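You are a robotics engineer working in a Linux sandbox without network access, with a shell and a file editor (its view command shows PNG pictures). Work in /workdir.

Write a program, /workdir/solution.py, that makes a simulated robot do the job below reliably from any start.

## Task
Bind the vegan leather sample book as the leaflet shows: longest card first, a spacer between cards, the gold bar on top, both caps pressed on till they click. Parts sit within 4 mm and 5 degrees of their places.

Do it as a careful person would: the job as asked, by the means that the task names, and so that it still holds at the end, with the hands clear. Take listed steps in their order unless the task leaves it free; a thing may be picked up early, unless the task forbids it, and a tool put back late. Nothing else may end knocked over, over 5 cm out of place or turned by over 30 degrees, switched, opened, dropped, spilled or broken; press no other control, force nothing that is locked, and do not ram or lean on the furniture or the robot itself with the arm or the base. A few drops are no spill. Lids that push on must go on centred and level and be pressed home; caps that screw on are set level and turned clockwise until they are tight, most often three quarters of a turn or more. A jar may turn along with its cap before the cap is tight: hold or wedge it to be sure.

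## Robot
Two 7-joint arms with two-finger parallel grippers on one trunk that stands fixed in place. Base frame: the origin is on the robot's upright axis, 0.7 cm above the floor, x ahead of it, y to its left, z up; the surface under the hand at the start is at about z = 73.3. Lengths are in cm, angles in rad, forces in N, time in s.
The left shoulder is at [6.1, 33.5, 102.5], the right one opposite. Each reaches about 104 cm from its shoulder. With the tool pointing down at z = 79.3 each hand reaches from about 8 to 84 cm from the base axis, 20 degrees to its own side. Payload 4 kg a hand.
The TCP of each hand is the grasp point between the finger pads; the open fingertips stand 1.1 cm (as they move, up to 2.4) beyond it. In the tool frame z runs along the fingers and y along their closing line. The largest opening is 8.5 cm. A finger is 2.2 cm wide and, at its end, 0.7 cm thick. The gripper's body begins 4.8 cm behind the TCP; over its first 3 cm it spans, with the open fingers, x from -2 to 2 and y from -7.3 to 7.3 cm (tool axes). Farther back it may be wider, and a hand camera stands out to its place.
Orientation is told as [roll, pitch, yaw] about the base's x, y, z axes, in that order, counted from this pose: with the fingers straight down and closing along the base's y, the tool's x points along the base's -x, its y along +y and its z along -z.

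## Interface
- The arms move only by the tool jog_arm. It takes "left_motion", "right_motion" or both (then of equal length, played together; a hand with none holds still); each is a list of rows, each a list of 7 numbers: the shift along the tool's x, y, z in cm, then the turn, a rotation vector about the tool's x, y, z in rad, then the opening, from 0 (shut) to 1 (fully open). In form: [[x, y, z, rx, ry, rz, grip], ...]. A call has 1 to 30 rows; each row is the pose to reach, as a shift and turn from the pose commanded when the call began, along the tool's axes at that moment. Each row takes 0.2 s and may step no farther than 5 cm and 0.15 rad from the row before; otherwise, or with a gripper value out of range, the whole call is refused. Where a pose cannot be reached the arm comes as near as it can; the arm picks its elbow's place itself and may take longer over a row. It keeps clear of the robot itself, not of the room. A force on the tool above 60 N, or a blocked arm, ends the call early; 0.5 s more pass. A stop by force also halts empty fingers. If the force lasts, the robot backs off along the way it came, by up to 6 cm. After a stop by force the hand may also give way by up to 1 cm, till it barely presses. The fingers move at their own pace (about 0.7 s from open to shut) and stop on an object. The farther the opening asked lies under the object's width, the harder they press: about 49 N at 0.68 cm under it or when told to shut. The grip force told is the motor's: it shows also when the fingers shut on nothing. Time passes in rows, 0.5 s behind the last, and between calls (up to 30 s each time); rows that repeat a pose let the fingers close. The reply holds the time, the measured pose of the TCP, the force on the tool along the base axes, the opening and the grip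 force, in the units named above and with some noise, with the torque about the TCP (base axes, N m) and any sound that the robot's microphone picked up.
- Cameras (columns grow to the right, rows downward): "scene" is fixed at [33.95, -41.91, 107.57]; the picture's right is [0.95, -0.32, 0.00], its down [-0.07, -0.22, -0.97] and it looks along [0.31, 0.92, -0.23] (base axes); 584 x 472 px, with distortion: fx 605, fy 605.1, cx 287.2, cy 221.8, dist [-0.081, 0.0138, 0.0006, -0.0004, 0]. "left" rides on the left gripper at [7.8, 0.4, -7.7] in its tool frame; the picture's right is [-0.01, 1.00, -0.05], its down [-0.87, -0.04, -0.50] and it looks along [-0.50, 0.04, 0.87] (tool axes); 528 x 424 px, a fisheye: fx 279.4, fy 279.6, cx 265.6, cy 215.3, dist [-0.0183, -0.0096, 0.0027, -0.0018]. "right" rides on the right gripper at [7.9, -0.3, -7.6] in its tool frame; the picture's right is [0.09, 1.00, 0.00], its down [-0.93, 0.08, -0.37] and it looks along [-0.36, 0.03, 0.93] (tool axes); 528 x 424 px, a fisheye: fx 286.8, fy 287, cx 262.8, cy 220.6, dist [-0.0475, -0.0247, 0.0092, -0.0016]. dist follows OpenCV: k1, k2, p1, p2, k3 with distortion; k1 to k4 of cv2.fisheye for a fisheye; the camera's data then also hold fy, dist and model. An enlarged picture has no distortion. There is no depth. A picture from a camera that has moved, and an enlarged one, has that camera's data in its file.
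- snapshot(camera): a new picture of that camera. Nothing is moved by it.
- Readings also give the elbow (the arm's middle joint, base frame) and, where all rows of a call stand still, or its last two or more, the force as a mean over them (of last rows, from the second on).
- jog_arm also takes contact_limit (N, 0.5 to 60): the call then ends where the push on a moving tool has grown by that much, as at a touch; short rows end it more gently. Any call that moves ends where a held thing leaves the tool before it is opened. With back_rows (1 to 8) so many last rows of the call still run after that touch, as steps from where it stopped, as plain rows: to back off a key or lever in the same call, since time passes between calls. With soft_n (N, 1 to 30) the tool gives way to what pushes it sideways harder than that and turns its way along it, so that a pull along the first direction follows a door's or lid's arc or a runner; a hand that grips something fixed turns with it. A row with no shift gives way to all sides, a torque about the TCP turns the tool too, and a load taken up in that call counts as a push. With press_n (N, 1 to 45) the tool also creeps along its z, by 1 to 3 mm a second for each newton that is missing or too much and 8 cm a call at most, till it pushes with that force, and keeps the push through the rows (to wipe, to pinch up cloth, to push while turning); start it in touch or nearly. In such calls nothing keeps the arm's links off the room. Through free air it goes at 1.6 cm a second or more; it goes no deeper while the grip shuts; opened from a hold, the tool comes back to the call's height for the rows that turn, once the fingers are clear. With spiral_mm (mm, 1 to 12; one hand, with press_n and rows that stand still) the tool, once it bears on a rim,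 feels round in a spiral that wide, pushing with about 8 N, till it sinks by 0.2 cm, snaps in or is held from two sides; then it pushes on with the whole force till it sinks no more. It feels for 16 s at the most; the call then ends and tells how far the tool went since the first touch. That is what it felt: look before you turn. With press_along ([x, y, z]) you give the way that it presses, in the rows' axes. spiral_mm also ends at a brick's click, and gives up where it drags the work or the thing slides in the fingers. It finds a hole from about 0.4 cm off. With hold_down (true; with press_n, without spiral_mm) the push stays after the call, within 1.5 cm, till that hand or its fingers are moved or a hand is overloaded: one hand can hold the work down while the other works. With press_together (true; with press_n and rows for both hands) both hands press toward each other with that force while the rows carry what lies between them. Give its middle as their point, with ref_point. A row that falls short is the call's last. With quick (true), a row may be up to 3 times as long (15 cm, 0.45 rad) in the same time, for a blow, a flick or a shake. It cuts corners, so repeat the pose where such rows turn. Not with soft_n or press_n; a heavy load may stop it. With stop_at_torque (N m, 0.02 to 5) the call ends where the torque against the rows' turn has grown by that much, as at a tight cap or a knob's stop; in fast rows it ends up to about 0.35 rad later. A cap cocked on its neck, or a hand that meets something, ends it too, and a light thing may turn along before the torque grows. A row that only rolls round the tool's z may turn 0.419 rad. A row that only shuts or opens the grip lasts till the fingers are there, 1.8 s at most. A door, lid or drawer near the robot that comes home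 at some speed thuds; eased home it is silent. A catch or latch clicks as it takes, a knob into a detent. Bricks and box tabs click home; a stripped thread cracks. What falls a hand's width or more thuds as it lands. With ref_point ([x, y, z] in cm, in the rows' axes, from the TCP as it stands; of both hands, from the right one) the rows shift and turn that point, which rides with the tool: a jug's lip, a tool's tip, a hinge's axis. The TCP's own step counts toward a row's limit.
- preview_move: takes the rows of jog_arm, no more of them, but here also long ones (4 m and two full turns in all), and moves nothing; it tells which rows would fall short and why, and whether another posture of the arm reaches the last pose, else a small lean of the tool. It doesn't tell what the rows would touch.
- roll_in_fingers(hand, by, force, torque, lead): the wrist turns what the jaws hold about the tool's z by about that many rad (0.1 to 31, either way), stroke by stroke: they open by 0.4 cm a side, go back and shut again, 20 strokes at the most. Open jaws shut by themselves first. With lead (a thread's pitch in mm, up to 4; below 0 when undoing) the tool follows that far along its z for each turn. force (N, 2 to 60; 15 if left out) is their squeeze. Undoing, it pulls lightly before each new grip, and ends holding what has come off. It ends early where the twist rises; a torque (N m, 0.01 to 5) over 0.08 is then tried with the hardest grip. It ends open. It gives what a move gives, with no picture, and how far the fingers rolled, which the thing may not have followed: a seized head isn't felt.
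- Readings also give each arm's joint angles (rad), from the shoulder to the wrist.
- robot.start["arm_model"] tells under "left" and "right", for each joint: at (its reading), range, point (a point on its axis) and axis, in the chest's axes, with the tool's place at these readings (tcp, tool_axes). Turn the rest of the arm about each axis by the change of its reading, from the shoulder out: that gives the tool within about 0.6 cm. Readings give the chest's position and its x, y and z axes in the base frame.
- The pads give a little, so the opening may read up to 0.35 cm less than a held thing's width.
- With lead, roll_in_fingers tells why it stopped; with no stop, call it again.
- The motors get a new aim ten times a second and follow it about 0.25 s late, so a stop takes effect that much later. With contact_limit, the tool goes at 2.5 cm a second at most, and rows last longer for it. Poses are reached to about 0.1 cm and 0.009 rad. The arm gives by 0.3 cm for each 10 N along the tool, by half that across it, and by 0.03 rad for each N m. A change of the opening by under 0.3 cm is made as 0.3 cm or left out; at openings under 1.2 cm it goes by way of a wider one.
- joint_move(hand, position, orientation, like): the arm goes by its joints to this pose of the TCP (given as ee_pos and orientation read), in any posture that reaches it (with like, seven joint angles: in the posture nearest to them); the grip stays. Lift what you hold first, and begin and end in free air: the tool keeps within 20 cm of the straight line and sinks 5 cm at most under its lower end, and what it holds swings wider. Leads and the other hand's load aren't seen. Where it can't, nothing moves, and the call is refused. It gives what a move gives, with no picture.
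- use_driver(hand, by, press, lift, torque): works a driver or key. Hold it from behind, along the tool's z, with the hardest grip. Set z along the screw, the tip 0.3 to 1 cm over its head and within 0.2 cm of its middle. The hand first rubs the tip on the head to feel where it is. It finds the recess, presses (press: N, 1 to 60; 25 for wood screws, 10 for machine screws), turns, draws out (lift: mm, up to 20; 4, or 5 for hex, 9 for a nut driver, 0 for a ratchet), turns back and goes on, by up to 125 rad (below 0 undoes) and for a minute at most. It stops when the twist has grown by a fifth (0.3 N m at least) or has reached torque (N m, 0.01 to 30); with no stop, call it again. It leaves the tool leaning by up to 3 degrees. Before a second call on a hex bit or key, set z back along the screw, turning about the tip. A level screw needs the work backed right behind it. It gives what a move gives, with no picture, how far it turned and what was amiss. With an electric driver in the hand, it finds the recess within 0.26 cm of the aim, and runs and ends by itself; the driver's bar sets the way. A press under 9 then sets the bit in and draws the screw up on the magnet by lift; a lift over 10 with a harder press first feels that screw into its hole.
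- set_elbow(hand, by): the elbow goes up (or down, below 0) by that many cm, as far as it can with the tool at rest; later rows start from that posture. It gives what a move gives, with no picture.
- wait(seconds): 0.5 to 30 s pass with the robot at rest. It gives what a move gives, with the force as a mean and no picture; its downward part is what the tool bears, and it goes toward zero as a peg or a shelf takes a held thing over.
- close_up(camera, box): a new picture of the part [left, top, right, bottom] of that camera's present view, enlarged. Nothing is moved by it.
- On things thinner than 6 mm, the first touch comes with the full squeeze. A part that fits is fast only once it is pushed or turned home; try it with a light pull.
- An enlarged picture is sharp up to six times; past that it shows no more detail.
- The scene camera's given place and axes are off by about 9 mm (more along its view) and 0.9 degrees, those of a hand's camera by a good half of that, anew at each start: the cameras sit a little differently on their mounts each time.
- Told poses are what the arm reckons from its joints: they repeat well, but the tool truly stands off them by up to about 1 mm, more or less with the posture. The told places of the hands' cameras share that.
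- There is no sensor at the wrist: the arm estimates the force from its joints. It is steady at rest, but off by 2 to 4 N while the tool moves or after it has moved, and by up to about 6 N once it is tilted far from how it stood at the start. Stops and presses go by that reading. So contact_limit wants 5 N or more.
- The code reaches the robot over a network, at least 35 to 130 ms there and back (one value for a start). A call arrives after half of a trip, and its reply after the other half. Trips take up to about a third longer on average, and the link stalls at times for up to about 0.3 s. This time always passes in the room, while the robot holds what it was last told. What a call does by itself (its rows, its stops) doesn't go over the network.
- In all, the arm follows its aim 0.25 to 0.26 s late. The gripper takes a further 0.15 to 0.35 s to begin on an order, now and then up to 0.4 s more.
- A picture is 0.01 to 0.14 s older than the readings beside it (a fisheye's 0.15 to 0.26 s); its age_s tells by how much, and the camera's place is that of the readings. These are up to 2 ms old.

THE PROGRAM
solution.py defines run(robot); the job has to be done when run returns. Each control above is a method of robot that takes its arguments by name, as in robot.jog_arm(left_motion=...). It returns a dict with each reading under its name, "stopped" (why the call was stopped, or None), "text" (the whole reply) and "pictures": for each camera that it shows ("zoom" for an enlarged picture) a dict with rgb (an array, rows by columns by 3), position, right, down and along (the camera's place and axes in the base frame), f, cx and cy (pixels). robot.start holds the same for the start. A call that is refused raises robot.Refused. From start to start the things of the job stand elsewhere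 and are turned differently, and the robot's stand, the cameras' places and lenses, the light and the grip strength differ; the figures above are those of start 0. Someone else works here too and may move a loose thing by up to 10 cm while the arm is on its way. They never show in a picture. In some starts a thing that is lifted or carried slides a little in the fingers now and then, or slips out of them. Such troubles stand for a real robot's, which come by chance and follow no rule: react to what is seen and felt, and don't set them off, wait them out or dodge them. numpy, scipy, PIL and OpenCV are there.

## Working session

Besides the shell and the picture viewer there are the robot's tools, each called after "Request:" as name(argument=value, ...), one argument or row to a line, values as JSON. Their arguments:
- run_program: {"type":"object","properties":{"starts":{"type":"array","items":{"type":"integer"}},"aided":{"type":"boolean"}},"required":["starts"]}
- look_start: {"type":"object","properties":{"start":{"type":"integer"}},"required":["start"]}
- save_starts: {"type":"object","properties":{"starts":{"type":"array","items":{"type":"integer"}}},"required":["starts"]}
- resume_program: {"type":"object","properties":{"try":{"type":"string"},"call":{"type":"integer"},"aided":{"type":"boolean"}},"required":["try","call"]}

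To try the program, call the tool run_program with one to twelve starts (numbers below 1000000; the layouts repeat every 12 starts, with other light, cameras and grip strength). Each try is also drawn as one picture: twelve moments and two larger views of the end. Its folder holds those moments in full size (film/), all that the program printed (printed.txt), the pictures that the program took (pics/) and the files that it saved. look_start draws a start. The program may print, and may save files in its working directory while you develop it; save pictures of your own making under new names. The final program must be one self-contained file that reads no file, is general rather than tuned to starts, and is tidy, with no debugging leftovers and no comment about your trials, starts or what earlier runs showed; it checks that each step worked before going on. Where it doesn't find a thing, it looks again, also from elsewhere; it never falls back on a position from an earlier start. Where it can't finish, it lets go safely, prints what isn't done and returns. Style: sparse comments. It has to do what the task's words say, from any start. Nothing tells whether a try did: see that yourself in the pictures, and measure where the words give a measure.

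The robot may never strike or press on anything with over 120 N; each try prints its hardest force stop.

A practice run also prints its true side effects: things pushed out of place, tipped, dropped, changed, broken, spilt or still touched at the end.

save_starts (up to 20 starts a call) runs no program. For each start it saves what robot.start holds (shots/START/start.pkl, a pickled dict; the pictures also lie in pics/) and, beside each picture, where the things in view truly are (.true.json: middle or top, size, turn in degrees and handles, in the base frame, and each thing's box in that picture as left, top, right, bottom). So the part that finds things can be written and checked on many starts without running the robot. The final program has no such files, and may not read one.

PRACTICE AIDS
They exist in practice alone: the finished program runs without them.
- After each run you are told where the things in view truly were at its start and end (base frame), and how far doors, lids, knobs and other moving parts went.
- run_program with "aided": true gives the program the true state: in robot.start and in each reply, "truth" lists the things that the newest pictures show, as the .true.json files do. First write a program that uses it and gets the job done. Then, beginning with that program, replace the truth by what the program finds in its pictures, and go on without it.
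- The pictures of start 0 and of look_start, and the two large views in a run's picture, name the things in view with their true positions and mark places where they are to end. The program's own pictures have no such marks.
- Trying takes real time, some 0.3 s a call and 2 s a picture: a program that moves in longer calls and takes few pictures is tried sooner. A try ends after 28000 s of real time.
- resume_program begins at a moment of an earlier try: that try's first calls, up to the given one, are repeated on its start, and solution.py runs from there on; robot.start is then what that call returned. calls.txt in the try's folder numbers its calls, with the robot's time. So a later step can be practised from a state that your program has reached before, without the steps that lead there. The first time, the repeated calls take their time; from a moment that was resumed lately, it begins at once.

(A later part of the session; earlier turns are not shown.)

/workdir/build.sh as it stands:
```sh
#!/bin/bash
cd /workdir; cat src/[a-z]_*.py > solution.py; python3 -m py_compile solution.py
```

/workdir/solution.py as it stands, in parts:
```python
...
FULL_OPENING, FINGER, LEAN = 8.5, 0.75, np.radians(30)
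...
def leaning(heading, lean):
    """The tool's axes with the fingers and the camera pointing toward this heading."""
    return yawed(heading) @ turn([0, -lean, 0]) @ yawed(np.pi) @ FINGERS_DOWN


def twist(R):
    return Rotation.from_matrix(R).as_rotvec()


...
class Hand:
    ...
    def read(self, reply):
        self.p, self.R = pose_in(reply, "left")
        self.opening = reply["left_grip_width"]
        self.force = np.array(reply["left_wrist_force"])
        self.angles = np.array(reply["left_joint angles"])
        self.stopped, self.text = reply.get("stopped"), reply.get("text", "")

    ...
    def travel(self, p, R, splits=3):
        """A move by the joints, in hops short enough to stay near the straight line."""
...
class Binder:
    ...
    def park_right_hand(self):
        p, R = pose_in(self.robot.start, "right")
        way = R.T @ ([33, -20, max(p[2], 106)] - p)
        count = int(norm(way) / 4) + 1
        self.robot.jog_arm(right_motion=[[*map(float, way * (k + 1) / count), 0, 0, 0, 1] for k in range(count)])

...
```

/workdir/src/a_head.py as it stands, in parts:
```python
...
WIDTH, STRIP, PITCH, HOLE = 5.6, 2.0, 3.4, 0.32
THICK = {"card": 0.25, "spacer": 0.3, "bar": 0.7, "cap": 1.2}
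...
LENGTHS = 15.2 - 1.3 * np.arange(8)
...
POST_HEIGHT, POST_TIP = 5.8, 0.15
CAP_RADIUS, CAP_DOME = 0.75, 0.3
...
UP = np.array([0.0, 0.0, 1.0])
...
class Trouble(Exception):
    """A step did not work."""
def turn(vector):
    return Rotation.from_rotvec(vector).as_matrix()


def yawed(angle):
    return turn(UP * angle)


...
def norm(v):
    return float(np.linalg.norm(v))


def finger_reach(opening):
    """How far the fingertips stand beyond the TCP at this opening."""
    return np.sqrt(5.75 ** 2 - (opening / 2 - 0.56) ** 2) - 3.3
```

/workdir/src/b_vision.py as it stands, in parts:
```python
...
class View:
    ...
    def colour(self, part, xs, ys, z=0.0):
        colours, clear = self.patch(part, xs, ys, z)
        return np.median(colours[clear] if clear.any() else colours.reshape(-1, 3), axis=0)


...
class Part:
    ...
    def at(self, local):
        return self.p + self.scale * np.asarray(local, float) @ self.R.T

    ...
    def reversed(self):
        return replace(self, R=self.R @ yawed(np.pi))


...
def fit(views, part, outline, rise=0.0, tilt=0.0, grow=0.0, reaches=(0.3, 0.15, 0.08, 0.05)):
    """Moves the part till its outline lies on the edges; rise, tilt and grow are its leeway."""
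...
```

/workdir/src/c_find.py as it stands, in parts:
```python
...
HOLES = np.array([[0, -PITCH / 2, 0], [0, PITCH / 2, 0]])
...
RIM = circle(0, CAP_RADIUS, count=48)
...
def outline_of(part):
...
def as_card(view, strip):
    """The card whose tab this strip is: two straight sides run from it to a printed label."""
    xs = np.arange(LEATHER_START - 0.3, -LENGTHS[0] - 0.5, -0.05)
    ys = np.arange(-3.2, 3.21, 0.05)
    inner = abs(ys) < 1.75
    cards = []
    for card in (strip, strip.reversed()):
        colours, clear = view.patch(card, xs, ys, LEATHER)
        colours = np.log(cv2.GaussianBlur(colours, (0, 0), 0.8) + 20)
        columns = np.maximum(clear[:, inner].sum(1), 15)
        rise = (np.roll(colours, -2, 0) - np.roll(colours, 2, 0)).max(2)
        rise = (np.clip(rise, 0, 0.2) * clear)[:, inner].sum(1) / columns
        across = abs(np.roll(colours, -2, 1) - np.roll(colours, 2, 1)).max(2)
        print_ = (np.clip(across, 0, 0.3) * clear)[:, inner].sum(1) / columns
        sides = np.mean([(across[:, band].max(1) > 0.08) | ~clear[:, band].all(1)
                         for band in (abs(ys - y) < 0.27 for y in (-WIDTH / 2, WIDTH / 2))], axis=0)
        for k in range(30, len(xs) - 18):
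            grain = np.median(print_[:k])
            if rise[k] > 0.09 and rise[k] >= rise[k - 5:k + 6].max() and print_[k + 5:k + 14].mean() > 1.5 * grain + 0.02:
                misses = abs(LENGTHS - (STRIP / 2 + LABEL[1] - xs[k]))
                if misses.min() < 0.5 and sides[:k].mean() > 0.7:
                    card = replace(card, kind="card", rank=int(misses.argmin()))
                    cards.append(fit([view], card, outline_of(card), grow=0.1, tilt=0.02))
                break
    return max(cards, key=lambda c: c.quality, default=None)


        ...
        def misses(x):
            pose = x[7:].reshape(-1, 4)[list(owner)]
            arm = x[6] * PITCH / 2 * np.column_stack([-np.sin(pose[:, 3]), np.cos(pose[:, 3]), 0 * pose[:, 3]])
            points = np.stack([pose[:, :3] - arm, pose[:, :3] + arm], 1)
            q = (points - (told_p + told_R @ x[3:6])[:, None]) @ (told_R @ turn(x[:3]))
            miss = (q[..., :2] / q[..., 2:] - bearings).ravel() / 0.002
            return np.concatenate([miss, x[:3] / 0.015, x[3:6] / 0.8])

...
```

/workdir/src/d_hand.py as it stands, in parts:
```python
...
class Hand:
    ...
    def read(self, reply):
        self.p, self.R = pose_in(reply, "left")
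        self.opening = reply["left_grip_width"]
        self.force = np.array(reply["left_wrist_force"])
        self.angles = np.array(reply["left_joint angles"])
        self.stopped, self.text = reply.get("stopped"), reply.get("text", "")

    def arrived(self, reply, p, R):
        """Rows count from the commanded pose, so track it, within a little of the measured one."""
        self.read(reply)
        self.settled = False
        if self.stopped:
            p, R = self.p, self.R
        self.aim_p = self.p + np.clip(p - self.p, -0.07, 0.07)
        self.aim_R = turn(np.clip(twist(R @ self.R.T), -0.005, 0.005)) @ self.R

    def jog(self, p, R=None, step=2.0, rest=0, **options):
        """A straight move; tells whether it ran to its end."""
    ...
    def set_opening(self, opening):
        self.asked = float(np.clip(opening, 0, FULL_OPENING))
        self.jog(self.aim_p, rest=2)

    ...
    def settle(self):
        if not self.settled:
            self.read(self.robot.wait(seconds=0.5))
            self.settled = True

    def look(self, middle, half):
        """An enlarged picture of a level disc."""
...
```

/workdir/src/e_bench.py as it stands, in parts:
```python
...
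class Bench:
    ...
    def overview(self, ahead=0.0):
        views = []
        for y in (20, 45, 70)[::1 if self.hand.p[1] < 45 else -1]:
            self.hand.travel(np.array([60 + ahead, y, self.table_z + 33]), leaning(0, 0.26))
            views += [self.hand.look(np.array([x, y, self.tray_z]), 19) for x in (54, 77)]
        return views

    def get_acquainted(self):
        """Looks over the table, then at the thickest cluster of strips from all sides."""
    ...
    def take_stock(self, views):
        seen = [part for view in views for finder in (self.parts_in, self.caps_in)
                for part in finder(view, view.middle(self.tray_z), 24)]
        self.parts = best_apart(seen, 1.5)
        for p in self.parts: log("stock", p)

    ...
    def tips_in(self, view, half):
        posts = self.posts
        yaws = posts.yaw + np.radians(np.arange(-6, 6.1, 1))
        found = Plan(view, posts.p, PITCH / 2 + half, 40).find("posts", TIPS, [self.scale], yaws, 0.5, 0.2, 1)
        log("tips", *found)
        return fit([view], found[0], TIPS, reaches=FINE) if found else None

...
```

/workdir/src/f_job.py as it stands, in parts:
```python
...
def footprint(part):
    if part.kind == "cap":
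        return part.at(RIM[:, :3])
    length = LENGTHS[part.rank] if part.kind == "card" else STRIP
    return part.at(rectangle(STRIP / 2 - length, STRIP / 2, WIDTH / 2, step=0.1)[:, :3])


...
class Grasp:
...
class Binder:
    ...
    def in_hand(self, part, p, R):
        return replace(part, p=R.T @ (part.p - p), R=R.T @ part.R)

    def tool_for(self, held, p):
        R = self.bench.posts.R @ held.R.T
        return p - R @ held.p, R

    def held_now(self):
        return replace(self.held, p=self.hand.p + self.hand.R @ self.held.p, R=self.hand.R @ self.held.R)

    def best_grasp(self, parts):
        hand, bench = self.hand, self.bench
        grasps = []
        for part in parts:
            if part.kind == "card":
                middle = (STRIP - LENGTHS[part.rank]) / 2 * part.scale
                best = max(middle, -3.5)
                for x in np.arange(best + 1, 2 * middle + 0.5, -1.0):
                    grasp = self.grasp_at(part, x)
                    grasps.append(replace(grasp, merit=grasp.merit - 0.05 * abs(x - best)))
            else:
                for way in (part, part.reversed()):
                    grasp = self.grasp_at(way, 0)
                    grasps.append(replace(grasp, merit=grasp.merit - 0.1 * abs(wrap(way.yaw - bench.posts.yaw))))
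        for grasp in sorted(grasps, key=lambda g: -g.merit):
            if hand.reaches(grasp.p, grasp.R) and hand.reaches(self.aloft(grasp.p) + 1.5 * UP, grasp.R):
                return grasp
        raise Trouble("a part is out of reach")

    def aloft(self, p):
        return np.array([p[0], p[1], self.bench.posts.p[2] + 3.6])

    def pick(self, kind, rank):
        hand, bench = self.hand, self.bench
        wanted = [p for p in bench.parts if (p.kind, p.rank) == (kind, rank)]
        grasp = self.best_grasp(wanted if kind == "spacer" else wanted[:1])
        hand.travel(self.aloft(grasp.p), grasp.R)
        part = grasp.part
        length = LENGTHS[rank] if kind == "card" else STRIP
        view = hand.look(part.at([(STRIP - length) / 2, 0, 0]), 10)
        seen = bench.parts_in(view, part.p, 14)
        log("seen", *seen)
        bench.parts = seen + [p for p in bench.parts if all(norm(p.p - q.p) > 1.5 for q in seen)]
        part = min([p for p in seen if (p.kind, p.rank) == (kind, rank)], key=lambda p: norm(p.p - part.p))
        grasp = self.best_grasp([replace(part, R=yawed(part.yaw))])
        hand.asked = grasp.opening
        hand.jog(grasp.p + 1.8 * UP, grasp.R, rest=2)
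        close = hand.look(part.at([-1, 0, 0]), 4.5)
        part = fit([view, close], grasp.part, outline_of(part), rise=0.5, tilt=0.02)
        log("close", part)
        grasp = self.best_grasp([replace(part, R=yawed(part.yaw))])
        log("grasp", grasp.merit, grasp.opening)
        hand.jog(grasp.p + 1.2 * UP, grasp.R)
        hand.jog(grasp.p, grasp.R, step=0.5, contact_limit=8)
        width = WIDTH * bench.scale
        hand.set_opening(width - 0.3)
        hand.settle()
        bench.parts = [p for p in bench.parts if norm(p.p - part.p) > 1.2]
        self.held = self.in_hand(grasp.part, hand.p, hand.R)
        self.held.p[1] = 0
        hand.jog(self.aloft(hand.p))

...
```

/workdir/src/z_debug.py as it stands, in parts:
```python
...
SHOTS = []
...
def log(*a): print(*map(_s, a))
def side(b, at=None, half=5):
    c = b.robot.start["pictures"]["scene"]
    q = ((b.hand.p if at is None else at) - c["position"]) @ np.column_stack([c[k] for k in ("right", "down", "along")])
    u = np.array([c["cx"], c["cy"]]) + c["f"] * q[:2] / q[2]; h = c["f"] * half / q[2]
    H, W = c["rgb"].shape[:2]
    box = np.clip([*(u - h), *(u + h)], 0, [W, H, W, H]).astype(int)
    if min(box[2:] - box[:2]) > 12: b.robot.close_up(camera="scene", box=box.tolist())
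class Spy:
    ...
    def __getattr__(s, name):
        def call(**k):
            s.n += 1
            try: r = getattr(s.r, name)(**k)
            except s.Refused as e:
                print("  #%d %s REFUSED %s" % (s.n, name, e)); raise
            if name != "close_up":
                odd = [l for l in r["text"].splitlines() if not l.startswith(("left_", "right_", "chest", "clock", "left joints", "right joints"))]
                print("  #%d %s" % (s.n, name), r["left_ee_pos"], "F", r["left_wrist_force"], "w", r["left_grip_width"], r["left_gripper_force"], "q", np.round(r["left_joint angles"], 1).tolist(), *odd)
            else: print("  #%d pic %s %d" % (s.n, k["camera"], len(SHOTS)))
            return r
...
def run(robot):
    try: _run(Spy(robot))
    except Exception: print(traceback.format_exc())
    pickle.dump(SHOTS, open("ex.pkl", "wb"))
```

View /workdir/tmp/a.png

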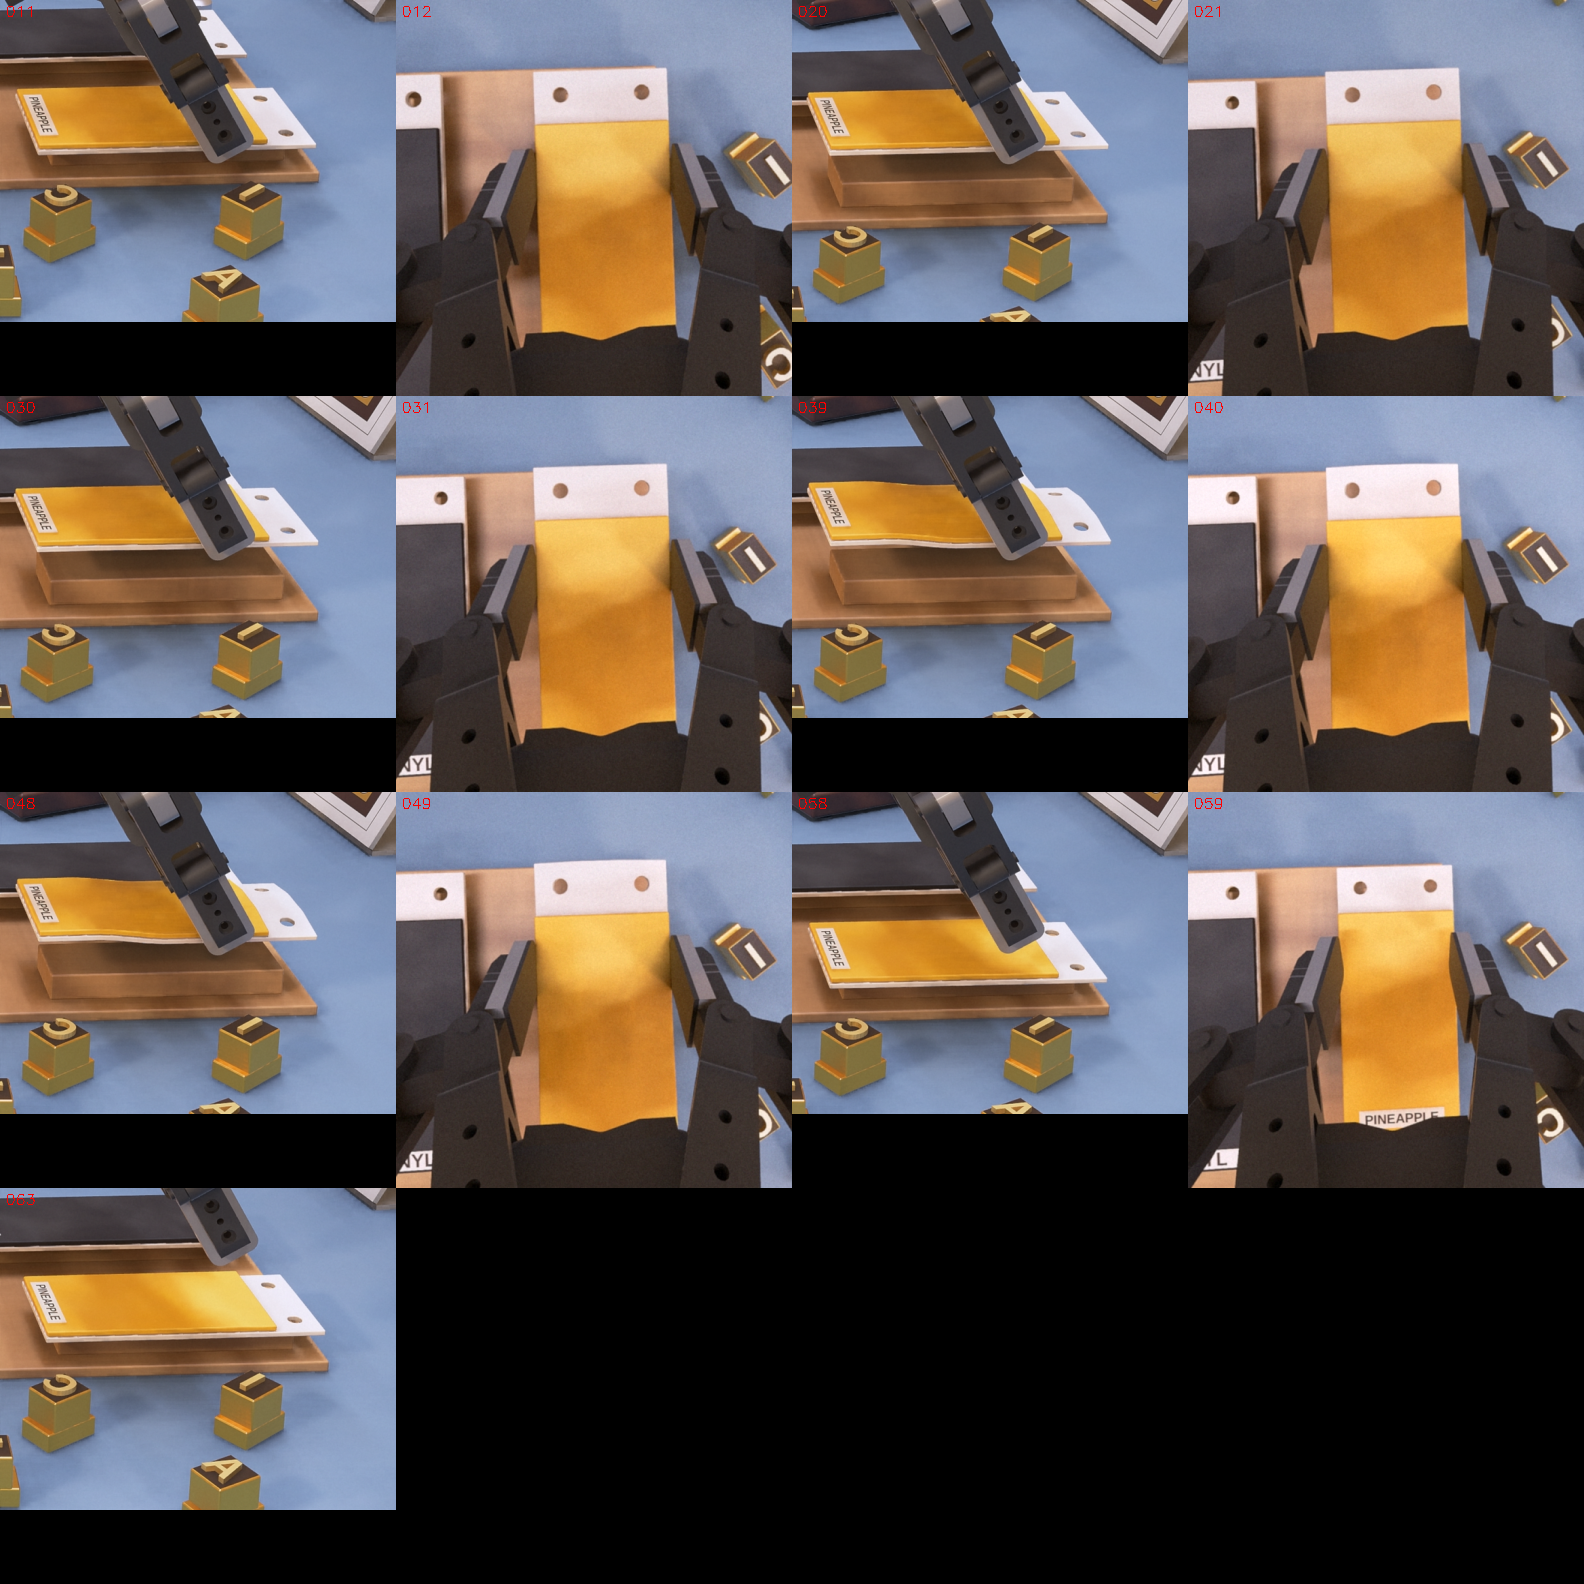

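```bash
cd /workdir && ./build.sh; cat >> solution.py <<'E'
def _run(robot):
    b=Binder(robot);h=b.hand;r=robot.r
    b.park_right_hand()
    h.travel(np.array([55.0, 45, 110]), leaning(0, 0.26), splits=0)
    R=leaning(0.07,LEAN);p=np.array([80.,35,92])
    h.travel(p,R)
    def raw(d,n=1,**k):
        nonlocal p
        d=np.array(d,float);w=R.T@d;p=p+d
        r.jog_arm(left_motion=[[*(w*(i+1)/n),0,0,0,1] for i in range(n)],**k)
        h.read(r.wait(seconds=0.5));print('X',d,n,list(k),'err',(h.p-p).round(2),twist(h.R@R.T).round(4))
    raw([0,0,0])
    raw([5,0,-1.3],3)
    for i in range(6): raw([0,0,-1],3,contact_limit=8)
    raw([0,0,6],3)
    raw([0,0,-6],12)
    raw([0,0,6],3)
    raw([0,0,-6],30)
    for i in range(7): raw([0.04,0,0])
    for i in range(7): raw([-0.04,0,0])
    for i in range(5): raw([0,0.04,0])
    for i in range(5): raw([0,-0.04,0])
    raw([0,0,6],3)
    for d in [0,0,0.05,0.05,-0.05,-0.05,-0.05,0,0]: raw([d,d,-0.4],2)
    print(' '*3000)
E
```

```text
(no output)
```

Request:
run_program(
  starts=[0],
)

```text
start 0: the program ran to its end; ended at 111 s after 96 calls; force stops 0; side effects: none; picture: runs/011_start0/film.png
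truly, at the start (base frame, cm): sample book base middle [80.7, 35.2, 76.9], turned -86.0 degrees; cork sample card middle [74.2, 61.5, 75.3], turned -111.0 degrees; spacer strip middle [60.4, 45.5, 75.2], turned -23.0 degrees; vinyl sample card middle [71.4, 20.1, 75.3], turned -107.0 degrees; spacer strip middle [58.8, 41.4, 75.2], turned -16.0 degrees; pineapple sample card middle [69.3, 11.1, 75.3], turned -107.0 degrees; spacer strip middle [57.0, 37.3, 75.2], turned -11.0 degrees; grape sample card middle [72.7, 52.2, 75.3], turned -111.0 degrees; spacer strip middle [55.4, 32.4, 75.2], turned 174.0 degrees; cactus sample card middle [57.1, 24.5, 75.3], turned -107.0 degrees; spacer strip middle [67.2, 42.8, 75.2], turned -12.0 degrees; mushroom sample card middle [61.4, 66.4, 75.3], turned -111.0 degrees; spacer strip middle [65.0, 38.4, 75.2], turned 164.0 degrees; algae sample card middle [55.6, 15.3, 75.3], turned -107.0 degrees; spacer strip middle [63.4, 33.9, 75.2], turned 147.0 degrees; apple sample card middle [59.2, 57.4, 75.3], turned -111.0 degrees
truly, at the end (base frame, cm): sample book base middle [80.7, 35.2, 76.9], turned -86.0 degrees; cork sample card middle [74.2, 61.5, 75.3], turned -111.0 degrees; spacer strip middle [60.4, 45.5, 75.2], turned -23.0 degrees; vinyl sample card middle [71.4, 20.1, 75.3], turned -107.0 degrees; spacer strip middle [58.8, 41.4, 75.2], turned -16.0 degrees; pineapple sample card middle [69.3, 11.1, 75.3], turned -107.0 degrees; spacer strip middle [57.0, 37.3, 75.2], turned -11.0 degrees; grape sample card middle [72.7, 52.2, 75.3], turned -111.0 degrees; spacer strip middle [55.4, 32.4, 75.2], turned 174.0 degrees; cactus sample card middle [57.1, 24.5, 75.3], turned -107.0 degrees; spacer strip middle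 [67.2, 42.8, 75.2], turned -12.0 degrees; mushroom sample card middle [61.4, 66.4, 75.3], turned -111.0 degrees; spacer strip middle [65.0, 38.4, 75.2], turned 164.0 degrees; algae sample card middle [55.6, 15.3, 75.3], turned -107.0 degrees; spacer strip middle [63.4, 33.9, 75.2], turned 147.0 degrees; apple sample card middle [59.2, 57.4, 75.3], turned -111.0 degrees
```

```bash
cd /workdir && grep "^X" runs/011_start0/printed.txt
```

```text
X [0. 0. 0.] 1 [] err [ 0.01 -0.03 -0.02] [-0.     0.002  0.002]
X [ 5.   0.  -1.3] 3 [] err [-0.03  0.    0.05] [-0.     0.002  0.002]
X [ 0.  0. -1.] 3 ['contact_limit'] err [-0.01  0.02 -0.01] [-0.     0.002  0.002]
X [ 0.  0. -1.] 3 ['contact_limit'] err [ 0.03 -0.01  0.  ] [-0.     0.002  0.002]
X [ 0.  0. -1.] 3 ['contact_limit'] err [ 0.04 -0.01  0.02] [-0.     0.002  0.002]
X [ 0.  0. -1.] 3 ['contact_limit'] err [0.03 0.02 0.02] [-0.     0.002  0.002]
X [ 0.  0. -1.] 3 ['contact_limit'] err [ 0.06  0.02 -0.01] [-0.     0.002  0.002]
X [ 0.  0. -1.] 3 ['contact_limit'] err [ 0.04  0.03 -0.03] [-0.     0.002  0.002]
X [0. 0. 6.] 3 [] err [ 0.02 -0.01 -0.03] [-0.     0.002  0.002]
X [ 0.  0. -6.] 12 [] err [ 0.02  0.05 -0.01] [-0.     0.002  0.002]
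X [0. 0. 6.] 3 [] err [-0.03  0.   -0.02] [-0.     0.002  0.002]
X [ 0.  0. -6.] 30 [] err [0.02 0.03 0.  ] [-0.     0.002  0.002]
X [0.04 0.   0.  ] 1 [] err [-0.03  0.03 -0.02] [-0.     0.002  0.002]
X [0.04 0.   0.  ] 1 [] err [ 0.05  0.   -0.02] [-0.     0.002  0.002]
X [0.04 0.   0.  ] 1 [] err [ 0.01  0.   -0.02] [-0.     0.002  0.002]
X [0.04 0.   0.  ] 1 [] err [-0.03  0.   -0.01] [-0.     0.002  0.002]
X [0.04 0.   0.  ] 1 [] err [-0.01 -0.04 -0.01] [-0.     0.002  0.002]
X [0.04 0.   0.  ] 1 [] err [-0.05 -0.04 -0.01] [-0.     0.002  0.002]
X [0.04 0.   0.  ] 1 [] err [-0.04  0.04 -0.02] [-0.     0.002  0.002]
X [-0.04  0.    0.  ] 1 [] err [-0.    0.05 -0.02] [-0.     0.002  0.002]
X [-0.04  0.    0.  ] 1 [] err [ 0.04  0.05 -0.02] [-0.     0.002  0.002]
X [-0.04  0.    0.  ] 1 [] err [-0.05 -0.01 -0.03] [-0.     0.002  0.002]
X [-0.04  0.    0.  ] 1 [] err [-0.01 -0.01 -0.02] [-0.     0.002  0.002]
X [-0.04  0.    0.  ] 1 [] err [ 0.03 -0.01 -0.02] [-0.     0.002  0.002]
X [-0.04  0.    0.  ] 1 [] err [-0.02  0.03  0.01] [-0.     0.002  0.002]
X [-0.04  0.    0.  ] 1 [] err [0.02 0.03 0.01] [-0.     0.002  0.002]
X [0.   0.04 0.  ] 1 [] err [ 0.02 -0.01  0.01] [-0.     0.002  0.002]
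X [0.   0.04 0.  ] 1 [] err [ 0.02 -0.05  0.01] [-0.     0.002  0.002]
X [0.   0.04 0.  ] 1 [] err [ 0.05  0.01 -0.04] [-0.     0.002  0.002]
X [0.   0.04 0.  ] 1 [] err [ 0.05 -0.03 -0.03] [-0.     0.002  0.002]
X [0.   0.04 0.  ] 1 [] err [-0.04 -0.05 -0.01] [-0.     0.002  0.002]
X [ 0.   -0.04  0.  ] 1 [] err [-0.04 -0.01 -0.01] [-0.     0.002  0.002]
X [ 0.   -0.04  0.  ] 1 [] err [-0.04  0.03 -0.01] [-0.     0.002  0.002]
X [ 0.   -0.04  0.  ] 1 [] err [ 0.03 -0.05  0.  ] [-0.     0.002  0.002]
X [ 0.   -0.04  0.  ] 1 [] err [ 0.03 -0.01  0.  ] [-0.     0.002  0.002]
X [ 0.   -0.04  0.  ] 1 [] err [0.03 0.04 0.  ] [-0.     0.002  0.002]
X [0. 0. 6.] 3 [] err [-0.02  0.01 -0.05] [-0.     0.002  0.002]
X [ 0.   0.  -0.4] 2 [] err [-0.01  0.   -0.04] [-0.     0.002  0.002]
X [ 0.   0.  -0.4] 2 [] err [ 0.01  0.01 -0.03] [-0.     0.002  0.002]
X [ 0.05  0.05 -0.4 ] 2 [] err [-0.01 -0.02 -0.02] [-0.     0.002  0.002]
X [ 0.05  0.05 -0.4 ] 2 [] err [0.01 0.04 0.  ] [-0.     0.002  0.002]
X [-0.05 -0.05 -0.4 ] 2 [] err [ 0.06 -0.01  0.02] [-0.     0.002  0.002]
X [-0.05 -0.05 -0.4 ] 2 [] err [-0.01 -0.02 -0.02] [-0.     0.002  0.002]
X [-0.05 -0.05 -0.4 ] 2 [] err [ 0.04  0.04 -0.04] [-0.     0.002  0.002]
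X [ 0.   0.  -0.4] 2 [] err [ 0.02 -0.06  0.  ] [-0.     0.002  0.002]
X [ 0.   0.  -0.4] 2 [] err [-0.04 -0.01 -0.01] [-0.     0.002  0.002]
```

```bash
cd /workdir && python3 - <<'E'
s=open('src/c_find.py').read()
old=s[s.index('            if rise[k] > 0.09 and'):s.index('                misses = abs(LENGTHS')]
s=s.replace(old,'''            if rise[k] >= max(0.09, *rise[k - 5:k + 6]) and print_[k + 5:k + 14].mean() > 1.5 * grain + 0.02:
''')
s=s.replace("if misses.min() < 0.5 and sides[:k].mean() > 0.7:","if misses.min() < 0.5 and sides[:k].mean() > 0.7 and clear[k - 5:k + 14, inner].mean() > 0.8:")
open('src/c_find.py','w').write(s)
s=open('src/d_hand.py').read()
s=s.replace('''        self.opening = reply["left_grip_width"]
''','''        self.opening, self.squeeze = reply["left_grip_width"], reply["left_gripper_force"]
''')
s=s.replace('''        """Rows count from the commanded pose, so track it, within a little of the measured one."""
        self.read(reply)
        self.settled = False
        if self.stopped:
            p, R = self.p, self.R
        self.aim_p = self.p + np.clip(p - self.p, -0.07, 0.07)
        self.aim_R = turn(np.clip(twist(R @ self.R.T), -0.005, 0.005)) @ self.R
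''','''        """Rows count from the commanded pose, which after a stop is the measured one."""
        self.read(reply)
        self.settled = False
        fell_short = norm(p - self.p) > 0.3 + 0.04 * norm(self.force)
        self.aim_p, self.aim_R = (self.p, self.R) if self.stopped or fell_short else (p, R)
''')
open('src/d_hand.py','w').write(s)
s=open('src/f_job.py').read()
s=s.replace('''                best = max(middle, -3.5)
                for x in np.arange(best + 1, 2 * middle + 0.5, -1.0):''','''                best = min(middle + 1, -2.2)
                for x in np.arange(best, 2 * middle - 0.5, -1.0):''')
a=s.index('    def pick(self')
s=s[:a]+'''    def hover(self, kind, rank):
        """Goes above a part of this kind; gives the part as seen from there, and the view."""
        hand, bench = self.hand, self.bench
        offsets = [0, -6, 6]
        for _ in range(10):
            wanted = [p for p in bench.parts if (p.kind, p.rank) == (kind, rank)]
            if not wanted:
                if not offsets:
                    break
                bench.take_stock(bench.overview(offsets.pop(0)))
                continue
            best = max(p.quality for p in wanted)
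            grasp = self.best_grasp([p for p in wanted if p.quality > best - 0.12])
            part = grasp.part
            hand.travel(self.aloft(grasp.p), grasp.R)
            view = hand.look(footprint(part).mean(0), 10)
            seen = (bench.caps_in if kind == "cap" else bench.parts_in)(view, part.p, 14)
            log("seen", *seen)
            bench.parts = seen + [p for p in bench.parts if all(norm(p.p - q.p) > 1.5 for q in [part, *seen])]
            for again in seen:
                if (again.kind, again.rank) == (kind, rank) and norm(again.p - part.p) < 2:
                    return again, view
        raise Trouble(f"no {kind} was found")

    def pinch(self):
        """Shuts just till the pads bear, so that a card stays flat."""
        hand = self.hand
        opening = self.light_opening
        for _ in range(5):
            hand.set_opening(opening)
            hand.settle()
            if 2.5 < hand.squeeze < 9:
                self.light_opening = opening
                return
            opening += 0.04 * np.sign(hand.squeeze - 5)
            hand.set_opening(opening + 0.45)

    def holds(self):
        return self.hand.squeeze > 1.2 and self.hand.opening > 0.8

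    def pick(self, kind, rank):
        hand, bench = self.hand, self.bench
        part, view = self.hover(kind, rank)
        grasp = self.best_grasp([replace(part, R=yawed(part.yaw))])
        hand.asked = grasp.opening
        hand.jog(grasp.p + 2.2 * UP, grasp.R, rest=2)
        close = hand.look(part.at([-1, 0, 0]), 4.5)
        if kind == "cap":
            part = fit([close], grasp.part, RIM, grow=0.05)
        else:
            part = fit([view, close], grasp.part, outline_of(part), rise=0.5, tilt=0.02)
        log("close", part)
        if part.quality < 0.6:
            hand.jog(self.aloft(hand.p))
            raise Trouble("it is no longer where it was seen")
        grasp = self.best_grasp([replace(part, R=yawed(part.yaw))])
        log("grasp", grasp.merit, grasp.opening)
        hand.jog(grasp.p + 1.8 * UP, grasp.R)
        hand.jog(grasp.p, grasp.R, step=0.4, contact_limit=8)
        if kind == "cap":
            hand.set_opening(0)
        elif kind == "bar":
            hand.set_opening(WIDTH * bench.scale - 0.3)
        else:
            self.pinch()
        self.held = self.in_hand(grasp.part, hand.p, hand.R)
        self.held.p[1] = 0
        hand.jog(self.aloft(hand.p), step=1.2)
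        if not self.holds():
            raise Trouble("it slipped out of the fingers")

    def thread(self):
        hand, bench = self.hand, self.bench
        thick = THICK[self.held.kind] * bench.scale
        camera_ahead = ((hand.lens_p - self.held.p) @ self.held.R)[0]
        back = max(camera_ahead + 3.5, 3.0)
        posts = bench.posts
        p, R = self.tool_for(self.held, posts.p + posts.R @ [-back, 0, thick + 0.5])
        hand.travel(self.aloft(p), R)
        if not self.holds():
            raise Trouble("it slipped out of the fingers")
        view = hand.look(posts.p + posts.R @ [-back / 2 - 0.5, 0, 0], back / 2 + 2.5)
        part = fit([view], self.held_now(), outline_of(self.held), rise=0.3, tilt=0.03)
        tips = bench.tips_in(view, 0.8)
        log("held", self.held_now(), part, "posts", posts, tips)
        self.held = self.in_hand(part, hand.p, hand.R)
        bench.posts = posts = tips or posts
        p, R = self.tool_for(self.held, posts.p + (thick + 0.3) * UP)
        hand.jog(p, R)
        view = hand.look(posts.p, 3.5)
        part = fit([view], self.held_now(), outline_of(self.held), rise=0.3, tilt=0.03)
        log("over", self.held_now(), part, bench.tips_in(view, 0.8))
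        hand.jog(p - 1.2 * UP, R, step=0.2, contact_limit=8)
        if part.kind == "card": side(self, posts.p, 7)
        seat = posts.p[2] - (POST_HEIGHT - self.stack) * bench.scale
        corner = p + R @ [-1.1, 0, finger_reach(hand.opening)]
        hand.jog(p + (seat + 0.05 - corner[2]) * UP, R, step=0.4, contact_limit=8)
        if part.kind == "card": side(self, posts.p - 3 * UP, 7)
        hand.set_opening(WIDTH * bench.scale + 1.0)
        self.stack += THICK[self.held.kind]
        self.held = None
        hand.jog(self.aloft(hand.p))
        view = hand.look(posts.p - 4 * UP, 6)
        due = replace(part, p=np.append(posts.p[:2], seat + thick), R=posts.R)
        log("placed", due, fit([view], due, outline_of(due), rise=0.5, tilt=0.02), view.colour(due, [0], [-0.3, 0, 0.3]) / bench.white)

    def press_cap(self, hole):
        hand, bench = self.hand, self.bench
        posts, back = bench.posts, 5.5
        height = THICK["cap"] * bench.scale
        p, R = self.tool_for(self.held, posts.at(hole) + posts.R @ [-back, 0, height + 0.5])
        hand.travel(self.aloft(p), R)
        view = hand.look(posts.p + posts.R @ [-back / 2 - 0.5, 0, 0], back / 2 + 2.5)
        part = fit([view], self.held_now(), RIM, grow=0.05)
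        tips = bench.tips_in(view, 0.8)
        log("held", self.held_now(), part, "posts", posts, tips)
        p, R = self.tool_for(self.held, posts.at(hole) + (height + 0.3) * UP)
        hand.jog(p, R)
        side(self, posts.p, 3)
        for k in range(1, 11):
            hand.jog(p - 0.25 * k * UP + (R @ np.diag([0.015, 0.015, 0.03]) @ R.T @ -UP) * [1, 1, 0] * hand.force[2], R, step=0.1)
            log("press", hand.p - p, hand.force)
            if hand.force[2] > 42: break
        side(self, posts.p, 3)
        hand.jog(hand.p + 0.05 * UP)
        hand.set_opening(2.1)
        hand.jog(self.aloft(hand.p))
        hand.look(posts.p, 4); side(self, posts.p, 3)

    def keep_trying(self, *steps):
        for attempt in range(6):
            try:
                for step in steps:
                    step()
                return
            except Trouble as trouble:
                log("TROUBLE", trouble); side(self, None, 14)
                self.held = None
                self.hand.set_opening(7)
                reason = trouble
        raise reason

    def bind(self):
        self.park_right_hand()
        self.hand.travel(np.array([55.0, 45, 110]), leaning(0, 0.26), splits=0)
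        self.bench.get_acquainted()
        self.light_opening = WIDTH * self.bench.scale - 0.06
        for rank in range(8):
            for kind, which in (("card", rank), ("spacer" if rank < 7 else "bar", -1)):
                log("=====", kind, rank)
                self.keep_trying(lambda: self.pick(kind, which), self.thread)
        for hole in HOLES:
            log("===== cap")
            self.keep_trying(lambda: self.pick("cap", -1), lambda: self.press_cap(hole))


def run(robot):
    Binder(robot).bind()
'''
s=s.replace('''            else:
                for way in (part, part.reversed()):''','''            elif part.kind == "cap":
                way = replace(part, R=bench.posts.R)
                R = way.R @ leaning(0, LEAN)
                corner = np.append(way.p[:2], bench.table_z + 0.15) - 0.4 * way.R[:, 0]
                width = 2 * CAP_RADIUS * bench.scale
                grasps.append(Grasp(way, corner - R @ [-1.1, 0, finger_reach(width)], R, width + 1.2, 1))
            else:
                for way in (part, part.reversed()):''')
open('src/f_job.py','w').write(s)
s=open('src/z_debug.py').read()
s=s.replace('''    pickle.dump(SHOTS, open("ex.pkl", "wb"))''','''    pickle.dump(SHOTS, open("ex.pkl", "wb")); print(" " * 3000)''')
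s=s.replace('''else: print("  #%d pic %s %d" % (s.n, k["camera"], len(SHOTS)))''','''else: print("  #%d pic %s %d" % (s.n, k["camera"], len(SHOTS)), *__import__("re").findall(r"\\d+_zoom", r["text"])[:1])''')
open('src/z_debug.py','w').write(s)
E
./build.sh
```

```text
(no output)
```

Request:
run_program(
  starts=[0,1,7],
)

```text
start 0: the program ran to its end; ended at 729 s after 570 calls; force stops 0; side effects: none; picture: runs/012_start0/film.png
truly, at the start (base frame, cm): sample book base middle [80.7, 35.2, 76.9], turned -86.0 degrees; cork sample card middle [74.2, 61.5, 75.3], turned -111.0 degrees; spacer strip middle [60.4, 45.5, 75.2], turned -23.0 degrees; vinyl sample card middle [71.4, 20.1, 75.3], turned -107.0 degrees; spacer strip middle [58.8, 41.4, 75.2], turned -16.0 degrees; pineapple sample card middle [69.3, 11.1, 75.3], turned -107.0 degrees; spacer strip middle [57.0, 37.3, 75.2], turned -11.0 degrees; grape sample card middle [72.7, 52.2, 75.3], turned -111.0 degrees; spacer strip middle [55.4, 32.4, 75.2], turned 174.0 degrees; cactus sample card middle [57.1, 24.5, 75.3], turned -107.0 degrees; spacer strip middle [67.2, 42.8, 75.2], turned -12.0 degrees; mushroom sample card middle [61.4, 66.4, 75.3], turned -111.0 degrees; spacer strip middle [65.0, 38.4, 75.2], turned 164.0 degrees; algae sample card middle [55.6, 15.3, 75.3], turned -107.0 degrees; spacer strip middle [63.4, 33.9, 75.2], turned 147.0 degrees; apple sample card middle [59.2, 57.4, 75.3], turned -111.0 degrees
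truly, at the end (base frame, cm): sample book base middle [80.4, 33.2, 76.9], turned -99.0 degrees; cork sample card middle [80.3, 33.3, 75.3], turned -99.0 degrees; spacer strip middle [86.7, 32.2, 77.1], turned -99.0 degrees; vinyl sample card middle [80.9, 33.1, 75.8], turned -98.0 degrees; spacer strip middle [86.7, 32.2, 78.7], turned -98.0 degrees; pineapple sample card middle [81.6, 33.0, 76.4], turned -99.0 degrees; spacer strip middle [86.8, 32.2, 75.4], turned -99.0 degrees; grape sample card middle [82.2, 32.9, 76.9], turned -99.0 degrees; spacer strip middle [86.7, 32.2, 76.5], turned 81.0 degrees; cactus sample card middle [82.8, 32.8, 77.4], turned -98.0 degrees; spacer strip middle [86.7, 32.2, 77.6], turned -99.0 degrees; mushroom sample card middle [83.5, 32.7, 78.0], turned -98.0 degrees; spacer strip middle [86.7, 32.2, 78.1], turned 82.0 degrees; algae sample card middle [84.1, 32.6, 78.5], turned -98.0 degrees; spacer strip middle [86.7, 32.2, 76.0], turned 81.0 degrees; apple sample card middle [84.7, 32.5, 79.1], turned -99.0 degrees

start 1: the program ran to its end; ended at 743 s after 567 calls; force stops 0; side effects: none; picture: runs/012_start1/film.png
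truly, at the start (base frame, cm): sample book base middle [76.3, 41.0, 78.1], turned -83.0 degrees; cork sample card middle [71.2, 65.7, 76.6], turned -89.0 degrees; spacer strip middle [54.2, 48.8, 76.5], turned -16.0 degrees; vinyl sample card middle [69.9, 22.0, 76.6], turned -103.0 degrees; spacer strip middle [52.6, 43.6, 76.5], turned -20.0 degrees; pineapple sample card middle [68.4, 13.1, 76.6], turned -103.0 degrees; spacer strip middle [51.0, 39.2, 76.5], turned -34.0 degrees; grape sample card middle [73.3, 56.7, 76.6], turned -89.0 degrees; spacer strip middle [49.6, 34.9, 76.5], turned -2.0 degrees; cactus sample card middle [55.6, 25.3, 76.6], turned -103.0 degrees; spacer strip middle [61.2, 46.4, 76.5], turned 147.0 degrees; mushroom sample card middle [57.8, 65.4, 76.6], turned -89.0 degrees; spacer strip middle [59.5, 42.1, 76.5], turned -14.0 degrees; algae sample card middle [54.8, 16.3, 76.6], turned -103.0 degrees; spacer strip middle [57.6, 36.9, 76.5], turned 172.0 degrees; apple sample card middle [59.2, 56.4, 76.6], turned -89.0 degrees
truly, at the end (base frame, cm): sample book base middle [76.1, 39.0, 78.1], turned -96.0 degrees; cork sample card middle [76.0, 38.9, 76.6], turned -96.0 degrees; spacer strip middle [82.0, 38.3, 77.2], turned -96.0 degrees; vinyl sample card middle [76.6, 38.9, 77.1], turned -96.0 degrees; spacer strip middle [82.0, 38.3, 78.7], turned -96.0 degrees; pineapple sample card middle [77.1, 38.8, 77.6], turned -96.0 degrees; spacer strip middle [82.0, 38.2, 79.8], turned -96.0 degrees; grape sample card middle [77.8, 38.7, 78.1], turned -97.0 degrees; spacer strip middle [82.0, 38.2, 77.7], turned -96.0 degrees; cactus sample card middle [78.3, 38.7, 78.6], turned -96.0 degrees; spacer strip middle [82.0, 38.2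, 76.7], turned 84.0 degrees; mushroom sample card middle [78.9, 38.6, 79.1], turned -96.0 degrees; spacer strip middle [82.0, 38.2, 78.2], turned -97.0 degrees; algae sample card middle [79.5, 38.5, 79.6], turned -96.0 degrees; spacer strip middle [82.0, 38.3, 79.3], turned 84.0 degrees; apple sample card middle [80.1, 38.4, 80.1], turned -96.0 degrees

start 7: the program ran to its end; ended at 171 s after 77 calls; force stops 0; side effects: none; picture: runs/012_start7/film.png
truly, at the start (base frame, cm): sample book base middle [76.4, 45.9, 77.4], turned -165.0 degrees; cork sample card middle [68.5, 75.3, 75.7], turned -81.0 degrees; spacer strip middle [49.4, 53.2, 75.5], turned -155.0 degrees; vinyl sample card middle [65.5, 31.1, 75.7], turned -85.0 degrees; spacer strip middle [50.4, 47.7, 75.5], turned -168.0 degrees; pineapple sample card middle [66.9, 22.0, 75.7], turned -85.0 degrees; spacer strip middle [51.2, 43.6, 75.5], turned 19.0 degrees; grape sample card middle [71.9, 66.6, 75.7], turned -81.0 degrees; spacer strip middle [52.6, 38.6, 75.5], turned -11.0 degrees; cactus sample card middle [49.2, 29.7, 75.7], turned -85.0 degrees; spacer strip middle [57.0, 55.0, 75.5], turned 178.0 degrees; mushroom sample card middle [53.7, 73.0, 75.7], turned -81.0 degrees; spacer strip middle [57.8, 50.1, 75.5], turned -176.0 degrees; algae sample card middle [51.3, 20.7, 75.7], turned -85.0 degrees; spacer strip middle [58.8, 45.0, 75.5], turned 13.0 degrees; apple sample card middle [56.4, 64.2, 75.7], turned -81.0 degrees
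truly, at the end (base frame, cm): sample book base middle [76.4, 45.9, 77.4], turned -165.0 degrees; cork sample card middle [68.5, 75.3, 75.7], turned -81.0 degrees; spacer strip middle [49.4, 53.2, 75.5], turned -155.0 degrees; vinyl sample card middle [65.5, 31.1, 75.7], turned -85.0 degrees; spacer strip middle [50.4, 47.7, 75.5], turned -168.0 degrees; pineapple sample card middle [66.9, 22.0, 75.7], turned -85.0 degrees; spacer strip middle [51.2, 43.6, 75.5], turned 19.0 degrees; grape sample card middle [71.9, 66.6, 75.7], turned -81.0 degrees; spacer strip middle [52.6, 38.6, 75.5], turned -11.0 degrees; cactus sample card middle [49.2, 29.7, 75.7], turned -85.0 degrees; spacer strip middle [57.0, 55.0, 75.5], turned 178.0 degrees; mushroom sample card middle [53.7, 73.0, 75.7], turned -81.0 degrees; spacer strip middle [57.8, 50.1, 75.5], turned -176.0 degrees; algae sample card middle [51.3, 20.7, 75.7], turned -85.0 degrees; spacer strip middle [58.8, 45.0, 75.5], turned 13.0 degrees; apple sample card middle [56.4, 64.2, 75.7], turned -81.0 degrees
```

```bash
cd /workdir; tail -30 runs/012_start7/printed.txt | grep -v "^ *$" | cut -c1-200 | tail -16; grep -h "^posts\|TROUBLE\|REFUSED" runs/012_start*/printed.txt; sed -n '/===== cap/,$p' runs/012_start0/printed.txt | sed 's/ q \[[^]]*\]//' | grep -v "^press\|wait\|^ *$" | cut -c1-250 | head -40
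```

```text
Traceback (most recent call last):
  File "solution.py", line 1015, in run
    try: _run(Spy(robot))
         ~~~~^^^^^^^^^^^^
  File "solution.py", line 973, in run
    Binder(robot).bind()
    ~~~~~~~~~~~~~~~~~~^^
  File "solution.py", line 961, in bind
    self.bench.get_acquainted()
    ~~~~~~~~~~~~~~~~~~~~~~~~~^^
  File "solution.py", line 651, in get_acquainted
    self.find_base(views)
    ~~~~~~~~~~~~~~^^^^^^^
  File "solution.py", line 699, in find_base
    raise Trouble("the base was not found")
<run_path>.Trouble: the base was not found
posts <base [86.99 35.64 80.64] yaw 3.9 tilt 0.0 0.0 s0.986 q0.97> <posts [87.04 35.65 80.68] yaw 3.9 tilt -0.0 -0.0 s0.986 q1.00> 73.390
posts <base [82.48 41.71 81.57] yaw 6.9 tilt 0.0 0.0 s0.933 q0.93> <posts [82.29 41.74 81.52] yaw 6.5 tilt -0.0 -0.0 s0.933 q0.67> 74.620
===== cap
  #504 joint_move [79.22, 23.65, 84.27] F [-0.6, 1.6, 1.1] w 6.53 0.1
  #506 pic left 99
seen <cap [79.87 23.69 74.57] yaw -0.0 tilt 0.0 0.0 s0.986 q0.96>
  #507 jog_arm [79.17, 23.67, 78.42] F [0.0, -0.7, 1.9] w 2.71 0.0
  #509 pic left 100
close <cap [79.88 23.68 74.57] yaw 4.1 tilt -0.0 0.0 s0.984 q1.00>
grasp 1 2.679
  #510 jog_arm [79.21, 23.65, 78.0] F [0.1, -0.7, 3.0] w 2.71 0.0
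  #511 jog_arm [79.24, 23.68, 76.22] F [-0.7, -1.1, 2.5] w 2.71 0.0
  #512 jog_arm [79.23, 23.67, 76.22] F [-0.7, -1.1, 2.5] w 1.44 48.9
  #513 jog_arm [79.21, 23.69, 84.22] F [-0.5, -2.3, 1.6] w 1.44 48.9
  #514 joint_move [81.0, 33.63, 84.25] F [-0.9, -1.8, 1.3] w 1.44 48.8
  #516 pic left 101
tips <posts [87.03 35.65 80.68] yaw 4.1 tilt 0.0 0.0 s0.986 q0.96>
held <cap [81.65 33.63 82.65] yaw 4.1 tilt -0.0 0.0 s0.984 q1.00> <cap [81.65 33.68 82.65] yaw -4.1 tilt -0.0 0.0 s0.986 q0.88> posts <posts [87.03 35.65 80.68] yaw 4.1 tilt -0.0 0.0 s0.986 q1.00> <posts [87.04 35.64 80.68] yaw 4.1 tilt -0.0 -0.0 s0.
  #517 jog_arm [86.52, 33.93, 83.76] F [-1.4, -0.6, 1.7] w 1.44 48.6
  #518 pic scene 102
  #519 jog_arm [86.48, 33.94, 83.57] F [-0.5, 0.3, 2.3] w 1.44 48.7
  #520 jog_arm [86.54, 33.88, 83.33] F [0.2, 0.1, 2.8] w 1.44 48.9
  #521 jog_arm [86.51, 33.89, 83.07] F [0.1, 0.0, 3.4] w 1.44 48.4
  #522 jog_arm [86.52, 33.91, 82.85] F [0.2, -0.1, 3.8] w 1.44 48.8
  #523 jog_arm [86.56, 33.9, 82.84] F [-1.0, -0.1, 7.2] w 1.44 48.8
  #524 jog_arm [86.59, 33.86, 82.83] F [-2.5, -0.1, 9.2] w 1.44 48.6
  #525 jog_arm [86.58, 33.86, 82.82] F [-2.5, -0.3, 11.1] w 1.44 48.9
  #526 jog_arm [86.82, 33.91, 82.76] F [-4.5, -0.5, 18.8] w 1.44 49.3 heard: snap
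  #527 jog_arm [86.86, 33.91, 82.76] F [-5.4, -0.5, 21.4] w 1.44 49.1
  #528 jog_arm [87.07, 33.9, 82.73] F [-5.9, -1.3, 32.4] w 1.44 48.7
  #529 pic scene 102
  #530 jog_arm [87.18, 33.91, 82.77] F [-5.1, -0.6, 20.4] w 1.44 48.9
  #531 jog_arm [87.12, 33.9, 82.75] F [-0.9, 0.0, 2.0] w 2.11 0.1
  #532 jog_arm [86.89, 33.99, 82.38] F [-1.4, -0.8, 3.6] w 2.11 0.0
  #534 pic left 102
  #535 pic scene 103
===== cap
  #536 joint_move [79.23, 23.65, 84.31] F [0.2, 0.5, 0.5] w 2.11 0.0
  #538 pic left 103
seen <cap [88.26 33.9  74.57] yaw 3.0 tilt 0.0 -0.0 s0.986 q0.53>
  #539 joint_move [75.01, 44.19, 84.31] F [0.1, -1.6, 2.6] w 2.11 0.1
  #541 pic left 104
```

```bash
cd /workdir && cat > tmp/mm.py <<'E'
import sys,cv2,numpy as np,glob,re
# mm.py run ncols size [scene|left] call numbers/ranges...
run=sys.argv[1]; n=int(sys.argv[2]); S=int(sys.argv[3]);args=sys.argv[4:]
cam=args.pop(0) if args[0] in('scene','left') else ''
files=sorted(glob.glob('/workdir/runs/%s/pics/*zoom.png'%run),key=lambda f:int(f.split('/')[-1].split('_')[0]))
calls=re.findall(r'#(\d+) pic (\w+)',open('/workdir/runs/%s/printed.txt'%run).read())
if len(files)!=len(calls): print('mismatch',len(files),len(calls));files=files[-len(calls):]
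al={int(c):f for (c,k),f in zip(calls,files) if k.startswith(cam)}
fs=[]
for a in args:
    lo,hi=(a.split('-')*2)[:2]; fs+=[(k,al[k]) for k in sorted(al) if int(lo)<=k<=int(hi)]
fs=fs[:n*(1600//S)]
M=np.zeros((S*((len(fs)+n-1)//n),S*n,3),np.uint8)
for k,(c,f) in enumerate(fs):
    i=cv2.imread(f);s=S/max(i.shape[:2]);i=cv2.resize(i,None,fx=s,fy=s,interpolation=cv2.INTER_AREA)[:S,:S]
    y,x=k//n*S,k%n*S
    M[y:y+i.shape[0],x:x+i.shape[1]]=i
    cv2.putText(M,str(c),(x+5,y+16),0,0.5,(0,0,255),1)
cv2.imwrite('/workdir/tmp/a.png',M)
E
python3 tmp/mm.py 012_start0 6 264 scene 0-600
```

```text
(no output)
```

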